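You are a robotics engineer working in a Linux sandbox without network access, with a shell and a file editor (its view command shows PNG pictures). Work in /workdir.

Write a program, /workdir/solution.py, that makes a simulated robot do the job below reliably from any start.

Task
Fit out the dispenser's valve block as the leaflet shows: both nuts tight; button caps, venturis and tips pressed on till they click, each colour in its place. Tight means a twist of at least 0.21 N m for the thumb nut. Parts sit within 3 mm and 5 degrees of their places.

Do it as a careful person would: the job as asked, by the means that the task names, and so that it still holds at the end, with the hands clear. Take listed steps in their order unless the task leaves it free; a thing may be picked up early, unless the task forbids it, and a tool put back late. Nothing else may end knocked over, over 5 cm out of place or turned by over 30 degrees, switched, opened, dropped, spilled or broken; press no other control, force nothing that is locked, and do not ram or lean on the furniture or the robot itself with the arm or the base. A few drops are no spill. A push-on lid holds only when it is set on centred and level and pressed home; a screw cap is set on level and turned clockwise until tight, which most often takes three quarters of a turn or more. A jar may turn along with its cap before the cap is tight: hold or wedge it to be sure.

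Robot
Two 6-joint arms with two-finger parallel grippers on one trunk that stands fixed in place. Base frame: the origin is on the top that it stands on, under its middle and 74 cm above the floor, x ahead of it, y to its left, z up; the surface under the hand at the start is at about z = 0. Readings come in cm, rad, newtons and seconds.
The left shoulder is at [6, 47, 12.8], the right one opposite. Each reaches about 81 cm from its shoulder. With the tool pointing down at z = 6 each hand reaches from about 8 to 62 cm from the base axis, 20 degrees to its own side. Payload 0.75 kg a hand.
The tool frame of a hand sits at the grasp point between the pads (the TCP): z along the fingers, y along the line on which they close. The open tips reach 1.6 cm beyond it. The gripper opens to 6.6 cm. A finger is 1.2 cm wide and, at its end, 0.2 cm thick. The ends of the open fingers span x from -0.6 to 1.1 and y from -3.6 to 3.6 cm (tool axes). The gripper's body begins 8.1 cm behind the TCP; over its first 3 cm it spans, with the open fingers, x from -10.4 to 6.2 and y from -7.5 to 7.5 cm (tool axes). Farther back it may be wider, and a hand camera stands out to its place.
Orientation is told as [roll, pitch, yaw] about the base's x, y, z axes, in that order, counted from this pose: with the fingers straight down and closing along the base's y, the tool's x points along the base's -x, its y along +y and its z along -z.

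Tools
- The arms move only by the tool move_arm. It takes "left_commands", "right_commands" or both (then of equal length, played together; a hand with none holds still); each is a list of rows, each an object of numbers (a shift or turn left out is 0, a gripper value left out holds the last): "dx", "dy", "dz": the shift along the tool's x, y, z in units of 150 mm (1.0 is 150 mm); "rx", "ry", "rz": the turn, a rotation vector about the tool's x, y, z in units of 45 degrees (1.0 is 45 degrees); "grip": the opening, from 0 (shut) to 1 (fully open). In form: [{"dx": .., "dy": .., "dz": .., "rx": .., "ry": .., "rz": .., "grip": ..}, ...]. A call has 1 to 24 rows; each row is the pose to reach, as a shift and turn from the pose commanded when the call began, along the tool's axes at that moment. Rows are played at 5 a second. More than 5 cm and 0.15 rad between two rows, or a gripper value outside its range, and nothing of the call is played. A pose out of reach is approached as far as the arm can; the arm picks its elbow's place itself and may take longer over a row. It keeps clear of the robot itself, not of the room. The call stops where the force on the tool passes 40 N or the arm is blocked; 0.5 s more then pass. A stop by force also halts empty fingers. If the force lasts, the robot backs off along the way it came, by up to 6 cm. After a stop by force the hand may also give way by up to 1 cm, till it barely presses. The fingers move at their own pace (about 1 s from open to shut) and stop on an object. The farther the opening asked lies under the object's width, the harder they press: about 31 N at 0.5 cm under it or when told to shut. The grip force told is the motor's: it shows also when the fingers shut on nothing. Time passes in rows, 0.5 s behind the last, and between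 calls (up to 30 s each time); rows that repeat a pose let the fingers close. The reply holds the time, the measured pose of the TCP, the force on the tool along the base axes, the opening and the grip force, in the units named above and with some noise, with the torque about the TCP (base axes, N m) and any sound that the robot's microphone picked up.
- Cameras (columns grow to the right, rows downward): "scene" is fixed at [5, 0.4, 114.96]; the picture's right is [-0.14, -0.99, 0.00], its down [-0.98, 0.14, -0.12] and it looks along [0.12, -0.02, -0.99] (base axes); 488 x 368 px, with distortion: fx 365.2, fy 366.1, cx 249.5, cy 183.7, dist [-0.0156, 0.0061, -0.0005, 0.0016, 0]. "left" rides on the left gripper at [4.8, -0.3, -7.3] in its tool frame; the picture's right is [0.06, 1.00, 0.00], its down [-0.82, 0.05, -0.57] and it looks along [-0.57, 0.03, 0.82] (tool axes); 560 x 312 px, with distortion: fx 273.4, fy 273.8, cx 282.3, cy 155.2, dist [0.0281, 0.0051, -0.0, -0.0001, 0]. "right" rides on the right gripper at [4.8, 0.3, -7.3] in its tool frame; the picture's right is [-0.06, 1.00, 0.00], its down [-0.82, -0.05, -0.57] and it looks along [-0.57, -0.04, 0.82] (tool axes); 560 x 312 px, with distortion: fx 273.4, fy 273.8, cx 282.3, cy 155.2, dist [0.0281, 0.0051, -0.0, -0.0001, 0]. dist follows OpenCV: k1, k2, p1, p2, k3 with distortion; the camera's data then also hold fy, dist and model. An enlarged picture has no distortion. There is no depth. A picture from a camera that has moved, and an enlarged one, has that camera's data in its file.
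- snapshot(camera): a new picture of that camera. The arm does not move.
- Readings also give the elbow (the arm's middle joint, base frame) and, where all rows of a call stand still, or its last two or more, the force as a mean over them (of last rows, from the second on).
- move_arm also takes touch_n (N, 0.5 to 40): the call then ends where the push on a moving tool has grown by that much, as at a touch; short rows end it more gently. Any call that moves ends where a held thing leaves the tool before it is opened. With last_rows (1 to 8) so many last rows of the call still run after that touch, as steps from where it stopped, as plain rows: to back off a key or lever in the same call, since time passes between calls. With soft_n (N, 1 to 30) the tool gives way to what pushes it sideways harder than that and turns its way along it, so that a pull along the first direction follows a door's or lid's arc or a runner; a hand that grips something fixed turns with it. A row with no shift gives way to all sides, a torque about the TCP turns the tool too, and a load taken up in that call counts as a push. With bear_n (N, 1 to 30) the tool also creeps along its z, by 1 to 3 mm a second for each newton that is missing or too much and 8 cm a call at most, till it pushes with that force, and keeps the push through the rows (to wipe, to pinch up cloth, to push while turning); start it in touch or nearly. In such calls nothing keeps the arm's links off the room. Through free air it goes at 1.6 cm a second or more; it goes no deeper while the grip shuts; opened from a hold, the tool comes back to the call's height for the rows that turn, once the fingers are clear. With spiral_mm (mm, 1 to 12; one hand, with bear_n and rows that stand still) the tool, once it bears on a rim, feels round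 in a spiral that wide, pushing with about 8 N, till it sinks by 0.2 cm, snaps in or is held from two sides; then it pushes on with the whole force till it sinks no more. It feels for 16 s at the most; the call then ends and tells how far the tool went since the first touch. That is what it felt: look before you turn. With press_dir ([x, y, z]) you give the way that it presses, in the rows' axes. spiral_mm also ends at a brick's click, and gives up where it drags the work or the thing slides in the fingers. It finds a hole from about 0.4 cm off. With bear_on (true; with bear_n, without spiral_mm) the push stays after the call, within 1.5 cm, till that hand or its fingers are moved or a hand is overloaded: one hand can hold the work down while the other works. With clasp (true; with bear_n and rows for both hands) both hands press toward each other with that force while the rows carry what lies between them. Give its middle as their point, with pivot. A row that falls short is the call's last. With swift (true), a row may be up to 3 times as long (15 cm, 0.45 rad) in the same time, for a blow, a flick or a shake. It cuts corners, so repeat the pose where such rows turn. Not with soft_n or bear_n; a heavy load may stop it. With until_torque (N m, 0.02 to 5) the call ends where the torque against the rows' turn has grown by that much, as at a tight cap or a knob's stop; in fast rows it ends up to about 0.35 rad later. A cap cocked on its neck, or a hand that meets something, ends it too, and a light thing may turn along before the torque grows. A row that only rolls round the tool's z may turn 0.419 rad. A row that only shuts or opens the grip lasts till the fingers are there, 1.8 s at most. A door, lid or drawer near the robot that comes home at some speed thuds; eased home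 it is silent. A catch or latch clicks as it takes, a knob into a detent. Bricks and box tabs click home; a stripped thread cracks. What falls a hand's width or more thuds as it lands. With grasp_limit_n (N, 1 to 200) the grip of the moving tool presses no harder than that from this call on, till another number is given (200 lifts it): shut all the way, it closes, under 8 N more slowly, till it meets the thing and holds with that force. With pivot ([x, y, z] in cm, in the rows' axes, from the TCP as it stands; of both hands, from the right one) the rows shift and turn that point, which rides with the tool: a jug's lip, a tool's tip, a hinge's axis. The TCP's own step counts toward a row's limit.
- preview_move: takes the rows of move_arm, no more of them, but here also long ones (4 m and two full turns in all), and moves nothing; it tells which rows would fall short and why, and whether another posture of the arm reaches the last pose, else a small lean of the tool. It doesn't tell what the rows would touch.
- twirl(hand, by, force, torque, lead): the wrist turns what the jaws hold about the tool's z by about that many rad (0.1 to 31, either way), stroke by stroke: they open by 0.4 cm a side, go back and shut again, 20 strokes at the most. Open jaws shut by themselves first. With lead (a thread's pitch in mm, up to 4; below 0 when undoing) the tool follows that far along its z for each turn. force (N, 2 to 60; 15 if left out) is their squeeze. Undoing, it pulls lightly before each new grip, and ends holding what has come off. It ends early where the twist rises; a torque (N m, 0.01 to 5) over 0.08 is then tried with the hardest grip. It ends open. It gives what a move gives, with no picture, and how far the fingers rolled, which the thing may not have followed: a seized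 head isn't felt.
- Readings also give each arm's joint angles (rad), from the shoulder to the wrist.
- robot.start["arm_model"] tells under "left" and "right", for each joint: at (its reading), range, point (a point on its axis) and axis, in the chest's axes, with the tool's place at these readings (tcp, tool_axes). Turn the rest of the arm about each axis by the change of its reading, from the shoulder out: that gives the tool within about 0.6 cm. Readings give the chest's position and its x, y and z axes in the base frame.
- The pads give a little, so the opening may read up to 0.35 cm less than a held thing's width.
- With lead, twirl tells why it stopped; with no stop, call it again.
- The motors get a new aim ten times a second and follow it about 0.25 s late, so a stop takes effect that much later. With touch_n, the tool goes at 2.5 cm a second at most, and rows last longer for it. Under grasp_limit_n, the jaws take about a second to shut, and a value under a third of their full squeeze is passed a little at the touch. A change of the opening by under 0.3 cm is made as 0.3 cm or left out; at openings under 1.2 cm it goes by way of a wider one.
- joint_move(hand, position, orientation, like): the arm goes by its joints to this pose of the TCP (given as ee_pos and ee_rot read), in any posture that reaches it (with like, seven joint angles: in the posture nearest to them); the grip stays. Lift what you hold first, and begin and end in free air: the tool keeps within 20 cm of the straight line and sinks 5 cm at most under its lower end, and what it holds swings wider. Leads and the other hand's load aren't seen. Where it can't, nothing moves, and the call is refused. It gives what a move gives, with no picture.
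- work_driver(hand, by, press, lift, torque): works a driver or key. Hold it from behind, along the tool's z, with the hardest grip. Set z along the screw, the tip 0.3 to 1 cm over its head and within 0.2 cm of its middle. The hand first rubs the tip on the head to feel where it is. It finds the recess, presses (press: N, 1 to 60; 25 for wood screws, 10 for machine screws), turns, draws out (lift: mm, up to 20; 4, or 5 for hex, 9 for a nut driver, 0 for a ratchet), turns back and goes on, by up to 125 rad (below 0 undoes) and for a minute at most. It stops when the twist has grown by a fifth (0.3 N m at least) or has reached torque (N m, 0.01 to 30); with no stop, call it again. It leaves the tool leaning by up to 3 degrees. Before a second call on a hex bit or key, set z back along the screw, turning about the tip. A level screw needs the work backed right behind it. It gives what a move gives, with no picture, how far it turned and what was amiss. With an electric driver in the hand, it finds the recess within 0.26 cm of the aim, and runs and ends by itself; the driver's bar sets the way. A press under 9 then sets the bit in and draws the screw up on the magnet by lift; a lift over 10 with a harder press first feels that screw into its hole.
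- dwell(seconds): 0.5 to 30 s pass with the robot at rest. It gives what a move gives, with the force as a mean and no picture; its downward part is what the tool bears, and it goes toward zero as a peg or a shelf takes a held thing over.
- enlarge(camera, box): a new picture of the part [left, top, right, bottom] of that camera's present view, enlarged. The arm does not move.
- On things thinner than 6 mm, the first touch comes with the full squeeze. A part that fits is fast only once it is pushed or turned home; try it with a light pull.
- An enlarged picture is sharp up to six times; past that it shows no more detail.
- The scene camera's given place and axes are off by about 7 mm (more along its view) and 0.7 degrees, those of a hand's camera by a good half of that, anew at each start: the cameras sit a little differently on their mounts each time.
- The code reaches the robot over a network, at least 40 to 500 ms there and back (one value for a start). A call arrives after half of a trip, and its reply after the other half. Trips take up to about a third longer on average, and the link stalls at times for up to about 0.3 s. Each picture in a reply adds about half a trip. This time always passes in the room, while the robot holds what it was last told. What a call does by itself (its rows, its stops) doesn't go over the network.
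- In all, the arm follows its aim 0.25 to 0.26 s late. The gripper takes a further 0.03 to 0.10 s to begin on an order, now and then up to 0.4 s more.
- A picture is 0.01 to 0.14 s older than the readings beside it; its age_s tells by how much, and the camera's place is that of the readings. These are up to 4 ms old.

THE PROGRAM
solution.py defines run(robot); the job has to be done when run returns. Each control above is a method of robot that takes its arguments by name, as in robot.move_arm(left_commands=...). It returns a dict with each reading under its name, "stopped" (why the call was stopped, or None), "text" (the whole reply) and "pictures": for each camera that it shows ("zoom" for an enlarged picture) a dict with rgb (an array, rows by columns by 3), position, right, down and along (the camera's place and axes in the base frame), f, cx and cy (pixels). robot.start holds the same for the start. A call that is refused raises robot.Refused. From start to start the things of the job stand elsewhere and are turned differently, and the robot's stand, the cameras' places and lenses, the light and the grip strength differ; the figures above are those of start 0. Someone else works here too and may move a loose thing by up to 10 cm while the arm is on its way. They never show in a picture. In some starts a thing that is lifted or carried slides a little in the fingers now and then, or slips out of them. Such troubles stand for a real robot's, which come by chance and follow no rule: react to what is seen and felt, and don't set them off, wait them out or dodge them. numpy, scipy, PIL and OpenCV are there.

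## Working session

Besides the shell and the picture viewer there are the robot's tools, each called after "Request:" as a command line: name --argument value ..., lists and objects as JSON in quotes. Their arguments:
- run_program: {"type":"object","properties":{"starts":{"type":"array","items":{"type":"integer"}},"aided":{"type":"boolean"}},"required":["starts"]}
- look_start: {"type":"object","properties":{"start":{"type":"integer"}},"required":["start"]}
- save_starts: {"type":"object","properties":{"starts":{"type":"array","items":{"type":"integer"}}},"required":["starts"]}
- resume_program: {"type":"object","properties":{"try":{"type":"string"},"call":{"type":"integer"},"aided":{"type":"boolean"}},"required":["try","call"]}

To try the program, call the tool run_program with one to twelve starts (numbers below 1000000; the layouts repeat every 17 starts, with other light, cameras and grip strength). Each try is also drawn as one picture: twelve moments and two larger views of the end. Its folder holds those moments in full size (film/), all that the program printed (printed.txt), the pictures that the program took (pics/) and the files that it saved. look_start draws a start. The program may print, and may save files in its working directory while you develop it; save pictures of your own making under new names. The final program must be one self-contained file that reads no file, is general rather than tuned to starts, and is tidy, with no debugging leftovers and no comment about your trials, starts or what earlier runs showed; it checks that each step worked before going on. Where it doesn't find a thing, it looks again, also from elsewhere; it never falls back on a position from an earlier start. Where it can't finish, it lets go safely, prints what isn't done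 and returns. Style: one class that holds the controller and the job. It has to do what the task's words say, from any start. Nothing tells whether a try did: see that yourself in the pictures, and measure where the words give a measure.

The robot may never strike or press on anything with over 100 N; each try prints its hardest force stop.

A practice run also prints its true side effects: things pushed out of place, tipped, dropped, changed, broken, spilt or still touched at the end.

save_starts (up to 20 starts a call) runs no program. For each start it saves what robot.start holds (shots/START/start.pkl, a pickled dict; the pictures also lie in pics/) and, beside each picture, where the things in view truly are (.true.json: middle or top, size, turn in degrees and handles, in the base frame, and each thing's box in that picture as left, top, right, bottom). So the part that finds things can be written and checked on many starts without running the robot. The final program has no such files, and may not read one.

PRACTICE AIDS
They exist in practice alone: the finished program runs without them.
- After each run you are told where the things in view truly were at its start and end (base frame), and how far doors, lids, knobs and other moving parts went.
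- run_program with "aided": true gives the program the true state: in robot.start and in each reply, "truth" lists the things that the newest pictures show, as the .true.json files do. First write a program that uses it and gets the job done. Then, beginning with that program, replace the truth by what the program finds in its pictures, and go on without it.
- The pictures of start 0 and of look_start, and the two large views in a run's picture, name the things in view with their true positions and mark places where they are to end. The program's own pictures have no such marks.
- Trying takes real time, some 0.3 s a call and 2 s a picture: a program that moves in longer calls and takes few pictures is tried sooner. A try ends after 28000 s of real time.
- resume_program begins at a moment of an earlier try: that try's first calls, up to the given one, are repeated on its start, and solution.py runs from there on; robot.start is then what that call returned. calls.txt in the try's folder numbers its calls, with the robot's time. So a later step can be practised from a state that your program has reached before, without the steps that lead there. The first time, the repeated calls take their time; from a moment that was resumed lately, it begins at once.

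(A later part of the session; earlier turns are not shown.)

View /workdir/tmp/a.png

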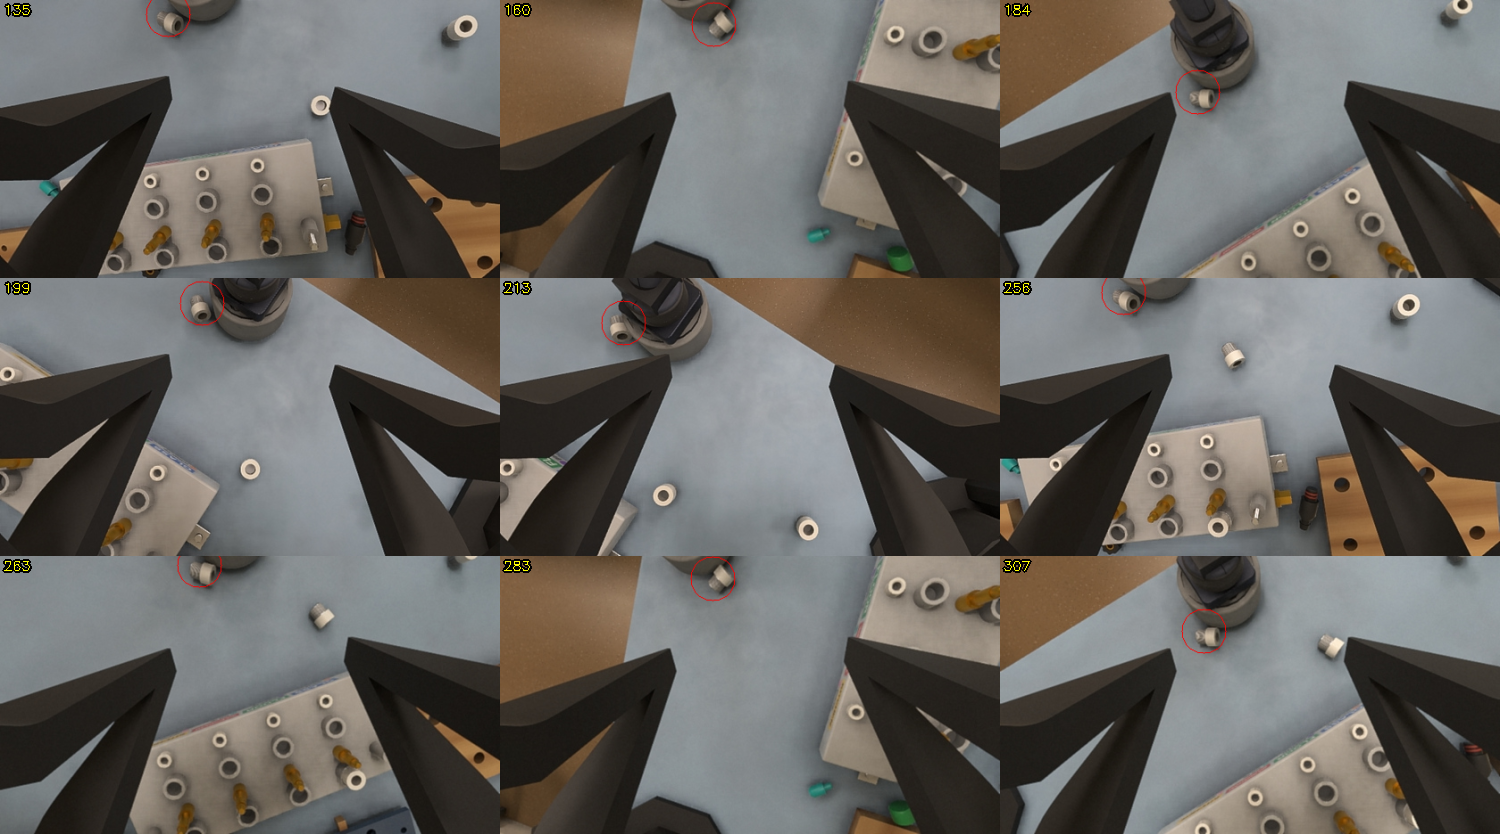

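```bash
cd /workdir && ls runs | tail -20 && wc -l dev/parts/*.py && cat dev/parts/00_head.py dev/parts/10_geom.py
```

```text
037_start43
037_start44
037_start45
037_start46
037_start47
037_start48
037_start49
037_start50
037_start51
037_start52
037_start53
037_start54
038_start55
038_start56
038_start57
038_start58
038_start59
038_start60
038_start61
038_start62
    93 dev/parts/00_head.py
   409 dev/parts/10_geom.py
   293 dev/parts/20_motion.py
   283 dev/parts/30_see.py
   201 dev/parts/40_find.py
   261 dev/parts/45_close.py
   135 dev/parts/50_plan.py
   191 dev/parts/60_hands.py
    95 dev/parts/70_job.py
     3 dev/parts/90_tail.py
  1964 total
"""Fits out the dispenser's valve block: strainers, plate, nuts, caps, venturis, tips.

Lengths are in cm, angles in rad, poses are 4 x 4 matrices in the base frame.  A round
part's frame has its origin in the middle of the end that goes down and z along its axis.
"""
import itertools
from types import SimpleNamespace

import cv2
import numpy as np
from scipy.optimize import least_squares
from scipy.spatial.transform import Rotation

# The arms.
SIDE = {'left': 1.0, 'right': -1.0}
OTHER = {'left': 'right', 'right': 'left'}
SHOULDER = {hand: np.array([6.0, 47.0 * side, 12.8]) for hand, side in SIDE.items()}
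UPPER_ARM, ELBOW_SET, FOREARM, HAND = np.hypot(6, 30), np.arctan2(6, 30), 30.0, 19.97
JOINT_LOW = np.array([-1.08, -0.9, 0.42, -2.9, 0.4, -2.95])
JOINT_HIGH = np.array([1.29, 1.17, 2.75, 2.9, 2.12, 2.95])
FINGERS_DOWN = np.diag([-1.0, 1.0, -1.0])
OPEN = 6.6
PAD_X = 0.33
SAG = np.array([0, 2.6, 2.06, 12, 7.5, 0]) * 1e-3
GIVE = np.array([4, 3.0, 3.0, 12, 7.5, 15]) * 1e-3
FRICTION = np.array([2.5, 0, 5, 2, 2.5, 3.5]) * 1e-3
LOAD_FRICTION = np.array([0, 1.9, 0, 0, 0, 0]) * 1e-3
PICTURE = (560, 312)

# The valve block: origin on its top under the middle of the stems, x to the rear.
COLUMNS = (9.9, 3.3, -3.3, -9.9)
BLOCK_HEIGHT = 4.0
BLOCK_BODY = ((-8.57, -16.42, -BLOCK_HEIGHT), (4.89, 16.42, 0.0))
SOCKETS = {'tip': (-6.93, 0.78, 0.42, 1.11), 'venturi': (-3.63, 1.225, 0.83, 1.6),
           'strainer': (2.685, 1.28, 0.93, 1.58)}
STEM = [(0.835, 0), (0.835, 1.63), (0.56, 1.63), (0.56, 3.92), (0.4, 3.92), (0.4, 4.55), (0.28, 4.75)]
STUDS = ((1.3, 14.62), (1.3, -14.62))
STUD = [(0.9, 0), (0.9, 2.88), (0.32, 2.88), (0.32, 5.08)]
BLOCK_LUGS = (((-3.2, -19, -BLOCK_HEIGHT), (-0.5, 19, -2.4)), ((1.1, 0, -3.0), (3.1, 18.6, -0.8)))
# The plate (origin in the middle of its underside), the rests under it, and the boards.
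PLATE_BODY = ((-2.7, -16.2, 0), (2.7, 16.2, 0.8))
PLATE_HOLES = [(-1.3, y, 0.7) for y in COLUMNS] + [(0, y, 0.405) for _, y in STUDS]
REST_HEIGHT = 1.4
RESTS = [((-4.1, y - 0.7, -REST_HEIGHT), (4.1, y + 0.7, 0)) for y in (-6.45, 6.45)]
BOARD_BODY = ((-7.5, -10, 0), (7.5, 10, 1.8))
# The leaflet (origin in the middle of its lower edge), the leaning box that holds its easel,
# and a wider one that the arm keeps out of.
LEAFLET_WIDTH, LEAFLET_LEAN = 21, 0.53
EASEL, EASEL_BERTH = ((-0.2, -21.4, 0), (16.5, 21.4, 34)), ((-1.5, -22.8, 8), (16.5, 22.8, 36))
# How far the bench runs behind the block and to its sides.
BENCH = (42, 61.5)

# The round parts: outline (radius, z), further circles (radius, z), and the colours they show.
PROFILES = {
    'strainer': [(0.76, 0), (0.9, 0.18), (0.9, 1.5), (1.15, 1.5), (1.15, 2.7)],
    'nut': [(1.0, 0), (1.0, 0.3), (1.35, 0.3), (1.35, 1.5)],
    'cap': [(1.3, 0), (1.3, 1.52), (1.15, 1.75)],
    'venturi': [(0.645, 0), (0.79, 0.15), (0.79, 1.5), (1.135, 1.5), (1.135, 3.5), (0.735, 4.2), (0.585, 4.2),
                (0.585, 4.8), (0.705, 4.8), (0.537, 5.6)],
    'tip': [(0.28, 0), (0.4, 0.14), (0.4, 1.0), (0.75, 1.0), (0.75, 2.6), (0.44, 3.0)]}
CIRCLES = {'strainer': [(0.635, 2.7)], 'cap': [(0.41, 0)],
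           'venturi': [(0.8, z) for z in (0.43, 0.61, 0.88, 1.06)] + [(0.372, 5.6)], 'tip': []}
# Where a part is held: the z on its axis, and the tool's z at which that point lies.
HOLDS = {'strainer': (2.0, 1.15), 'nut': (0.8, 1.05), 'cap': (0.88, 1.0), 'venturi': (2.5, 0.95),
         'tip': (1.8, 1.25), 'plate': (0.25, 0.9)}
# How far above its seat a part first meets it.
ENTRY = {'strainer': 1.5, 'plate': 2.2, 'nut': 1.4, 'cap': 0.85, 'venturi': 1.5, 'tip': 1.0}
# How much wider than a part the fingers open (freely, in a tight place), how far from it they pause,
# and the cost of putting it down on its way.
SLACKS, HOVER, DETOUR = (1.3, 0.7), 2.5, 1.5
# Ways to take a part: the extra cost, the fingers' slack, whether they reach less deep, how far askew.
TAKES = ((0, SLACKS[0], False, 0), (0.5, SLACKS[1], False, 0), (1.5, SLACKS[0], True, 0), (2, SLACKS[1], True, 0),
         (3.5, SLACKS[0] + 0.3, False, 0.45), (3.5, SLACKS[0] + 0.3, False, -0.45))
# Circles of another colour, how likely each kind is to stand, to lie and to stand on its head,
# and its tilt when it lies.
MARKS = {'nut': [(0.5, 0), (0.5, 1.5)], 'venturi': [(0.82, 0.55), (0.82, 0.95)]}
STANCES = {'strainer': (1, 0.85, 0.85), 'nut': (1, 0.85, 0.98), 'cap': (1, 0.94, 0.98),
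           'venturi': (0.85, 1, 0), 'tip': (0.7, 1, 0.8)}
LYING = dict.fromkeys(STANCES, np.pi / 2) | {'strainer': 1.43}
# The leaflet's steps in their order, and what goes where, from left to right.
COLOURS = {'strainer': ['pale'] * 4, 'plate': ['slate'], 'nut': ['black'] * 2,
           'cap': ['blue', 'green', 'red', 'yellow'], 'venturi': ['black'] * 4,
           'tip': ['orange', 'purple', 'teal', 'pink']}
SNAPPING = ('cap', 'venturi', 'tip')
# The nuts: how far above its seat the thread takes, its pitch, the angle from lobe to lobe,
# and the twists (N m) at which a nut counts as snug and to which it is then tightened.
THREAD, PITCH, LOBE, SNUG, TIGHT = 0.75, 0.127, np.pi / 4, 0.12, 0.36
# Hue (degrees), its spread, and the range of saturation, once the block looks grey.
HUES = {'blue': (221, 16, 0.48, 1), 'green': (135, 24, 0.33, 1), 'red': (5, 11, 0.55, 1),
        'yellow': (46, 11, 0.68, 1), 'orange': (24, 10, 0.7, 1), 'purple': (276, 28, 0.33, 1),
        'teal': (178, 15, 0.42, 1), 'pink': (336, 20, 0.2, 0.65)}


def pose(place=(0, 0, 0), turn=(0, 0, 0)):
    """Poses from places and rotation vectors (either may be a stack)."""
    place, turn = np.broadcast_arrays(np.asarray(place, float), np.asarray(turn, float))
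    out = np.zeros(place.shape[:-1] + (4, 4))
    turns = Rotation.from_rotvec(np.array(turn).reshape(-1, 3)).as_matrix()
    out[..., :3, :3] = turns.reshape(place.shape + (3,))
    out[..., :3, 3] = place
    out[..., 3, 3] = 1
    return out


def spin(axis, angle):
    """Poses that turn about the x (0), y (1) or z (2) axis."""
    angle = np.asarray(angle, float)
    out = np.zeros(angle.shape + (4, 4)) + np.eye(4)
    i, j = (axis + 1) % 3, (axis + 2) % 3
    out[..., i, i] = out[..., j, j] = np.cos(angle)
    out[..., j, i] = np.sin(angle)
    out[..., i, j] = -np.sin(angle)
    return out


def inverse(frame):
    return np.linalg.inv(frame)


def twist(frame):
    """A pose as six numbers: its place and its rotation vector."""
    turn = Rotation.from_matrix(frame[..., :3, :3]).as_rotvec()
    return np.concatenate([frame[..., :3, 3], turn], -1)


def apply(frame, points):
    return np.asarray(points) @ np.swapaxes(frame[..., :3, :3], -1, -2) + frame[..., None, :3, 3]


def lifted(frame, height):
    return pose((0, 0, height)) @ frame


def between(start, end, count):
    """Poses along the straight way from one pose to another."""
    steps = np.linspace(0, twist(inverse(start) @ end), count)
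    return start @ pose(steps[:, :3], steps[:, 3:])


def norm(vectors):
    return np.linalg.norm(vectors, axis=-1)


def links(hand, joints):
    """The frames of the six joints and of the tool."""
    q, mirror = np.moveaxis(np.asarray(joints), -1, 0), -SIDE[hand]
    steps = (pose(SHOULDER[hand]) @ spin(2, mirror * q[0]), spin(1, q[1] + ELBOW_SET),
             pose((0, 0, UPPER_ARM)) @ spin(1, q[2] - ELBOW_SET),
             pose((0, 0, FOREARM)) @ spin(2, mirror * q[3]), spin(1, q[4]),
             spin(2, mirror * q[5]), pose((0, 0, HAND)))
    return list(itertools.accumulate(steps, np.matmul))


def forward(hand, joints):
    return links(hand, joints)[-1]


def backward(hand, tool):
    """Joint angles for tool poses, elbow up and wrist bent down; a far pose stretches the arm."""
    mirror = -SIDE[hand]
    wrist = tool[..., :3, 3] - HAND * tool[..., :3, 2] - SHOULDER[hand]
    waist = np.arctan2(wrist[..., 1], wrist[..., 0])
    cosine = (norm(wrist) ** 2 - UPPER_ARM ** 2 - FOREARM ** 2) / (2 * UPPER_ARM * FOREARM)
    bend = np.arccos(np.clip(cosine, -1, 1))
    lean = (np.arctan2(norm(wrist[..., :2]), wrist[..., 2])
            - np.arctan2(FOREARM * np.sin(bend), UPPER_ARM + FOREARM * np.cos(bend)))
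    rest = spin(1, -lean - bend) @ spin(2, -waist) @ tool
    return np.stack([mirror * waist, lean - ELBOW_SET, bend + ELBOW_SET,
                     mirror * np.arctan2(rest[..., 1, 2], rest[..., 0, 2]),
                     np.arccos(np.clip(rest[..., 2, 2], -1, 1)),
                     mirror * np.arctan2(rest[..., 2, 1], -rest[..., 2, 0])], -1)


def torques(hand, joints, point, force, reach=6):
    """Joint torques (N m) of a force (N) at a point that the first `reach` joints carry."""
    frames, out = links(hand, joints), np.zeros(np.shape(joints))
    for k in range(reach):
        axis = frames[k][..., :3, 1] if k in (1, 2, 4) else -SIDE[hand] * frames[k][..., :3, 2]
        out[..., k] = (axis * np.cross(point - frames[k][..., :3, 3], force)).sum(-1) / 100
    return out


def weight(hand, joints):
    """Joint torques of the arm's own weight."""
    frames = links(hand, joints)
    masses = ((1, (0, 0, 15), 7.8), (2, (0, 0, 15), 6.9), (5, (-1, 0, 9), 8.8))
    return sum(torques(hand, joints, (frames[k] @ pose(at))[..., :3, 3], (0, 0, -load), k + 1)
               for k, at, load in masses)


def solid(frame, half, rounding=0.0):
    """An obstacle: a box about a frame, its upright edges rounded (fully: a cylinder)."""
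    return SimpleNamespace(frame=frame, half=np.array(half, float), rounding=rounding,
                           extent=np.abs(frame[:3, :3]) @ half)


def crate(frame, corners):
    low, high = np.array(corners, float)
    return solid(frame @ pose((low + high) / 2), (high - low) / 2)


def drums(frame, profile):
    """Cylinders that enclose a turned profile."""
    walls = []
    for (r0, z0), (r1, z1) in zip(profile, profile[1:]):
        if walls and z1 > z0 and abs(walls[-1][0] - max(r0, r1)) < 0.17:
            walls[-1] = max(walls[-1][0], r0, r1), walls[-1][1], z1
        elif z1 > z0:
            walls.append((max(r0, r1), z0, z1))
    return [solid(frame @ pose((0, 0, (z0 + z1) / 2)), (r, r, (z1 - z0) / 2), r) for r, z0, z1 in walls]


def gaps(points, solids, most=3.0):
    """The distance from each point to the nearest of the solids, up to `most`."""
    flat = np.ascontiguousarray(np.reshape(points, (-1, 3)).T)
    out, low, high = np.full(flat.shape[1], most), flat.min(1, initial=np.inf), flat.max(1, initial=-np.inf)
    for body in solids:
        centre, extent = body.frame[:3, 3], body.extent + most
        if (centre + extent < low).any() or (centre - extent > high).any():
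            continue
        near = np.flatnonzero(flat[2] < centre[2] + extent[2])
        for k in (1, 0):
            near = near[np.abs(flat[k, near] - centre[k]) < extent[k]]
        x, y, top = np.abs(body.frame[:3, :3].T @ (flat[:, near] - centre[:, None])) - body.half[:, None]
        x, y = x + body.rounding, y + body.rounding
        side = np.hypot(np.maximum(x, 0), np.maximum(y, 0)) + np.minimum(np.maximum(x, y), 0) - body.rounding
        gap = np.hypot(np.maximum(side, 0), np.maximum(top, 0)) + np.minimum(np.maximum(side, top), 0)
        out[near] = np.minimum(out[near], gap)
    return out.reshape(np.shape(points)[:-1])


def finger(width, side, depths):
    """Points round a finger's cross sections at these tool z."""
    stations, points = (-4.8, -4.0, 1.63), []
    for z in depths:
        back, front, inner, outer = (np.interp(z, stations, row) for row in (
            (-2.6, -1.7, -0.14), (2.6, 2.0, 0.83), (0.4, 0.38, 0.0), (2.6, 2.35, 0.15)))
        across = np.linspace(back, front, 3 + int((front - back) / 1.6))
        points += [(x, side * (width / 2 + y), z) for x in across for y in (inner, outer)]
        points += [(x, side * (width / 2 + (inner + outer) / 2), z) for x in (back, front) if outer > 1]
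    return np.array(points)


def hand_points(width):
    """Points on the hand in the tool frame, and the extra room that each of them needs."""
    depths = np.linspace(1.63, -4.8, 10)
    body = [(x, y, -6.2) for x in (-2.2, 0, 2.2) for y in np.linspace(-7.5, 7.5, 11)]
    rim = ((3.8, -6.4), (5.3, -6.7), (6.2, -7.7), (6.2, -10), (-4, -8.1), (-5.2, -8.1), (-6.4, -8.1),
           (-7.7, -8.3), (-9, -9.6), (-10.4, -11), (-9, -14), (4, -14), (-4, -19), (4, -19), (0, -24))
    body += [(x, y, z) for x, z in rim for y in (-2.3, 0, 2.3)]
    points = np.vstack([finger(width, 1, depths), finger(width, -1, depths), body])
    return points, np.interp(points[:, 2], (-7, -2, 1.63), (0.5, 0.1, 0))


def shape(lathes=(), boxes=(), rings=(), lines=(), cores=()):
    """Something to be seen: turned profiles (x, y, [(radius, z), ...]), boxes (low, high), further
    circles (x, y, radius, z), further lines (start, end), and walls that hide but don't show."""
    rings, shoulders, walls, lines = list(rings), [], [], list(lines)
    for x, y, profile in lathes:
        run = np.diff([(0, profile[0][1]), *profile, (0, profile[-1][1])], axis=0)
        slopes = np.arctan2(run[:, 1], run[:, 0])
        for step, before, after in zip(profile, slopes, slopes[1:]):
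            rings += [(x, y, *step)] * bool(abs(after - before) > 0.83)
            shoulders += [(x, y, *step, before, after)] * bool(0 < after - before <= 0.83)
        walls += [(x, y, *a, *b) for a, b in zip(profile, profile[1:]) if b[1] > a[1]]
    for low, high in boxes:
        corners = list(itertools.product(*zip(low, high)))
        lines += [(a, b) for a, b in itertools.combinations(corners, 2)
                  if np.count_nonzero(np.subtract(a, b)) == 1]
    return SimpleNamespace(rings=rings + shoulders, sides=walls, walls=np.reshape([*walls, *cores], (-1, 6)),
                           lines=np.array(lines, float), boxes=np.array(boxes, float))


def circle(radius, z, count=16):
    angle = np.arange(count) * 2 * np.pi / count
    return np.c_[radius * np.cos(angle), radius * np.sin(angle), np.full(count, z)]


def grid(x, y, step):
    """Level points a step apart, up to so far from the origin along x and y."""
    rows = [step * np.arange(-round(most / step), round(most / step) + 1) for most in (x, y, 0)]
    return np.stack(np.meshgrid(*rows), -1).reshape(-1, 3)


def nut_shape():
    """The thumb nut: a knob with eight lobes on a round collar, and a brass bush through both."""
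    _, (collar, step), _, (_, top) = PROFILES['nut']
    radii = 1.305 - 0.115 * np.cos(np.arange(48) * np.pi / 3)
    rims = [circle(radii, z, 48) for z in (step, top)]
    form = shape(rings=[(0, 0, collar, 0)] + [(0, 0, r, z) for r in (0.43, 0.59) for z in (0, top)] * 2,
                 lines=[line for rim in rims for line in zip(rim, np.roll(rim, 1, 0))],
                 cores=[(0, 0, collar, 0, collar, step), (0, 0, radii.min(), step, radii.min(), top)])
    form.sides = shape([(0, 0, PROFILES['nut'])]).sides
    return form


def outline(form, eye, step):
    """Points and directions of the edges and outlines of a shape, as seen from the eye."""
    lines = list(form.lines)
    for x, y, r0, z0, r1, z1 in form.sides:
        view = eye - (x, y, z0)
        cosine = (r0 + (r1 - r0) / (z1 - z0) * view[2]) / max(norm(view[:2]), 1e-6)
        for sign in (1, -1) if abs(cosine) < 0.97 else ():
            angle = np.arctan2(view[1], view[0]) + sign * np.arccos(cosine)
            lines.append(np.array([(x + r * np.cos(angle), y + r * np.sin(angle), z)
                                   for r, z in ((r0, z0), (r1, z1))]))
    points, ways = [], []
    for a, b in lines:
        count = int(np.clip(norm(b - a) / step, 1, 50))
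        points.append(a + (np.arange(count)[:, None] + 0.5) / count * (b - a))
        ways.append(np.tile((b - a) / norm(b - a), (count, 1)))
    for x, y, r, z, *slopes in form.rings:
        angle = np.linspace(0, 2 * np.pi, max(int(2 * np.pi * r / step), 8), endpoint=False)
        if slopes:  # a rounded shoulder shows only where one of its sides is turned away
            outward = (eye[0] - x) * np.cos(angle) + (eye[1] - y) * np.sin(angle) - r
            angle = angle[np.prod([outward * np.sin(a) - (eye[2] - z) * np.cos(a) for a in slopes], 0) < 0]
        points.append(np.stack([x + r * np.cos(angle), y + r * np.sin(angle), z + 0 * angle], 1))
        ways.append(np.stack([-np.sin(angle), np.cos(angle), 0 * angle], 1))
    return np.vstack(points), np.vstack(ways)


def hidden(form, points, eye, slack=0.03):
    """Which points the shape hides from the eye (all in the shape's frame)."""
    ray = eye - points
    ray[np.abs(ray) < 1e-9] = 1e-9
    x, y, r0, z0, r1, z1 = form.walls.T[:, :, None]
    ends = (z0 + slack / 3 - points[:, 2]) / ray[:, 2], (z1 - slack / 3 - points[:, 2]) / ray[:, 2]
    near, far = np.maximum(np.minimum(*ends), 0), np.minimum(np.maximum(*ends), 1)
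    slope = (r1 - r0) / (z1 - z0)
    radius, growth = r0 - slack + slope * (points[:, 2] - z0), slope * ray[:, 2]
    dx, dy = points[:, 0] - x, points[:, 1] - y
    a = ray[:, 0] ** 2 + ray[:, 1] ** 2 - growth ** 2
    b = dx * ray[:, 0] + dy * ray[:, 1] - radius * growth
    c = dx ** 2 + dy ** 2 - radius ** 2
    nearest = np.clip(-b / np.where(np.abs(a) < 1e-9, 1e-9, a), near, far)
    depth = np.minimum.reduce([(a * t + 2 * b) * t + c for t in (near, far, nearest)])
    out = ((near < far) & (depth < 0)).any(0)
    for low, high in form.boxes:
        ends = (low + slack - points) / ray, (high - slack - points) / ray
        out |= np.maximum(np.minimum(*ends).max(1), 0) < np.minimum(np.maximum(*ends).min(1), 1)
    return out


def project(shot, points):
    """Pixels of points of the base frame."""
    local = apply(inverse(shot.camera), points)
    return local[:, :2] / np.maximum(local[:, 2:], 0.5) * shot.f + shot.centre


def cell_of(pixels):
    """Columns and rows of the picture for these pixels."""
    return np.clip(np.round(pixels), 0, np.subtract(PICTURE, 1)).astype(int).T


def on_level(shot, pixels, height):
    """Where the rays through these pixels meet a level plane."""
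    flat = (np.asarray(pixels, float) - shot.centre) / shot.f
    rays = np.concatenate([flat, np.ones_like(flat[..., :1])], -1) @ shot.camera[:3, :3].T
    eye = shot.camera[:3, 3]
    return eye + rays * (height - eye[2]) / np.minimum(rays[..., 2:], -0.05)


def hulls(shot, form, frame):
    """The outlines in the picture of each wall of a turned shape."""
    angle = np.linspace(0, 2 * np.pi, 20, endpoint=False)
    x, y, r0, z0, r1, z1 = form.walls.T[:, :, None]
    rims = np.concatenate([np.stack([x + r * np.cos(angle), y + r * np.sin(angle), z + 0 * angle], -1)
                           for r, z in ((r0, z0), (r1, z1))], 1)
    return project(shot, apply(frame, rims.reshape(-1, 3))).reshape(len(rims), -1, 2)


def fill(mask, groups, value=1):
    """Paint the convex hull of each group of pixels."""
    for pixels in groups:
        if len(pixels) > 2:
            corners = cv2.convexHull(np.clip(pixels * 16, -1e6, 1e6).round().astype(np.int32))
            cv2.fillConvexPoly(mask, corners, value, shift=4)
    return mask


def grain(tone):
    """For each pixel, the doubled angle of the edge's normal, as a vector of up to unit length."""
    gx, gy = (cv2.Sobel(np.log(tone + 20), cv2.CV_32F, *order) / 4 for order in ((1, 0), (0, 1)))
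    xx, xy, yy = (cv2.transform(a * b, np.ones((1, 3))) for a, b in ((gx, gx), (gx, gy), (gy, gy)))
    return np.dstack([xx - yy, 2 * xy]) / (xx + yy + 0.08 ** 2)[..., None]


def disc(radius):
    return cv2.getStructuringElement(cv2.MORPH_ELLIPSE, (2 * max(int(radius), 1) + 1,) * 2)


def middle(kind, frame):
    return frame[..., :3, 3] + frame[..., :3, 2] * LENGTH[kind] / 2


def resting(kind, place, tilt, heading=0.0):
    """A part that stands (tilt 0), lies (a right angle) or stands on its head at a place on a surface."""
    height = RADIUS[kind] if abs(np.cos(tilt)) < 0.5 else LENGTH[kind] / 2
    return lifted(pose(place), height) @ spin(2, heading) @ spin(1, tilt) @ pose((0, 0, -LENGTH[kind] / 2))


def stances(kind):
    """The tilts and headings in which a part may rest."""
    return [(tilt, heading * np.pi / 12) for tilt, odds in zip((0, LYING[kind], np.pi), STANCES[kind])
            for heading in range(24 if tilt == LYING[kind] else odds > 0)]


def flipped(kind, frame, eye):
    """A part the other way round, resting where its bulk looks the same from the eye."""
    if kind == 'plate':
        return frame @ spin(2, np.pi)
    about = pose(apply(frame, [(0, 0, HOLDS[kind][0])])[0])
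    other = about @ spin(2 * lies(frame), np.pi) @ inverse(about) @ frame
    ray = middle(kind, other) - eye
    return pose(ray * (middle(kind, frame) - middle(kind, other))[2] / ray[2]) @ other


def turned(kind, frame, angle):
    """A part turned about the upright through its middle."""
    about = pose(middle(kind, frame))
    return about @ spin(2, angle) @ inverse(about) @ frame


def likelihood(kind, frame):
    """How likely a part is to rest in this stance."""
    return STANCES[kind][1 - round(frame[2, 2])] if kind in STANCES else 1


def surface(body):
    """Points all over an obstacle."""
    angle = np.arange(12) * np.pi / 6 + np.pi / 12
    way = np.c_[np.cos(angle), np.sin(angle)]
    rim = np.sign(way) * (body.half[:2] - body.rounding) + way * body.rounding
    rim = np.linspace(rim, np.roll(rim, 1, 0), 12).reshape(-1, 2)
    return apply(body.frame, np.vstack([np.c_[rim, np.full(len(rim), z)]
                                        for z in np.linspace(-1, 1, 9) * body.half[2]]))


PARK = {hand: pose((27, 46 * side, 22), (0, np.pi, 0)) for hand, side in SIDE.items()}
BLOCK_POSTS = ([(x, y, [(r, 0), (r, top)]) for x, r, _, top in SOCKETS.values() for y in COLUMNS]
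               + [(0, y, STEM) for y in COLUMNS] + [(x, y, STUD) for x, y in STUDS])
BLOCK = shape(BLOCK_POSTS, [BLOCK_BODY],
              [(x, y, bore, top) for x, _, bore, top in SOCKETS.values() for y in COLUMNS])
PLATE = shape(boxes=[PLATE_BODY], rings=[(*hole, PLATE_BODY[1][2]) for hole in PLATE_HOLES])
BOARD = shape(boxes=[BOARD_BODY])
LEAFLET = shape(lines=[((0, -LEAFLET_WIDTH, 0), (0, LEAFLET_WIDTH, 0))]
                + [((0, y, 0), (8 * np.tan(LEAFLET_LEAN), y, 8)) for y in (-LEAFLET_WIDTH, LEAFLET_WIDTH)])
ROBOT = [solid(pose(), (5.5, 5.5, 60), 5.5)] + [
    solid(pose((*place[:2], 0)), (r, r, top), r) for place in SHOULDER.values() for r, top in ((11.7, 1.2), (7, 12))]
FORMS = {kind: shape([(0, 0, PROFILES[kind])], rings=[(0, 0, *ring) for ring in rings])
         for kind, rings in CIRCLES.items()} | {'plate': PLATE, 'nut': nut_shape()}
FACES = FORMS | {'strainer': shape([(0, 0, PROFILES['strainer'][3:])]), 'nut': shape([(0, 0, PROFILES['nut'])])}
RADIUS = {kind: max(r for r, _ in profile) for kind, profile in PROFILES.items()} | {'plate': PLATE_BODY[1][0]}
LENGTH = {kind: profile[-1][1] for kind, profile in PROFILES.items()} | {'plate': PLATE_BODY[1][2]}


def grips(kind):
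    """Tool poses in a part's frame, and the part's width between the fingers for each."""
    height, depth = HOLDS[kind]
    angles = np.radians(np.arange(-180, 180, 7.5))
    pads = pose((-PAD_X * (0.6 if kind == 'nut' else 1), 0, -depth))
    heights = height + (0.3 if kind == 'strainer' else 0.15) * np.cos(angles)
    across = pose(np.outer(heights, (0, 0, 1))) @ spin(1, np.pi + angles) @ pads
    if kind == 'plate':
        holds = np.concatenate([spin(2, turn) @ across for turn in (np.pi / 2, -np.pi / 2)])
        return holds, np.full(len(holds), 2 * RADIUS[kind])
    along = pose((0, 0, LENGTH[kind] / 2)) @ spin(0, np.array([1, -1]) * np.pi / 2) @ pads
    return np.concatenate([across, along]), np.r_[np.full(len(across), 2 * RADIUS[kind]), [LENGTH[kind]] * 2]


def new_part(kind, colour, frame=None, merit=0.0):
    """A part as far as it is known.  Its state is loose, held, seated or gone."""
    return SimpleNamespace(kind=kind, colour=colour, frame=frame, merit=merit, state='loose', examined=False,
                           doubts=0, setbacks=0, trail=[])


def centre_of(part):
    return middle(part.kind, part.frame)


def lies(frame):
    return abs(frame[2, 2]) < 0.7


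def on_block(part):
    return centre_of(part)[2] > BLOCK_HEIGHT + 0.3


def bodies(parts):
    """These parts as obstacles."""
    return [body for part in parts for body in (
        [crate(part.frame, PLATE_BODY)] if part.kind == 'plate' else drums(part.frame, PROFILES[part.kind]))]


def skin(kind):
    """Points on a part, in its own frame."""
    if kind == 'plate':
        (x0, y0, z0), (x1, y1, _) = PLATE_BODY
        return np.array([(x, y, z0) for x in np.linspace(x0, x1, 4) for y in np.linspace(y0, y1, 25)])
    return np.vstack([circle(r, z, 8) for r, z in PROFILES[kind]])
```

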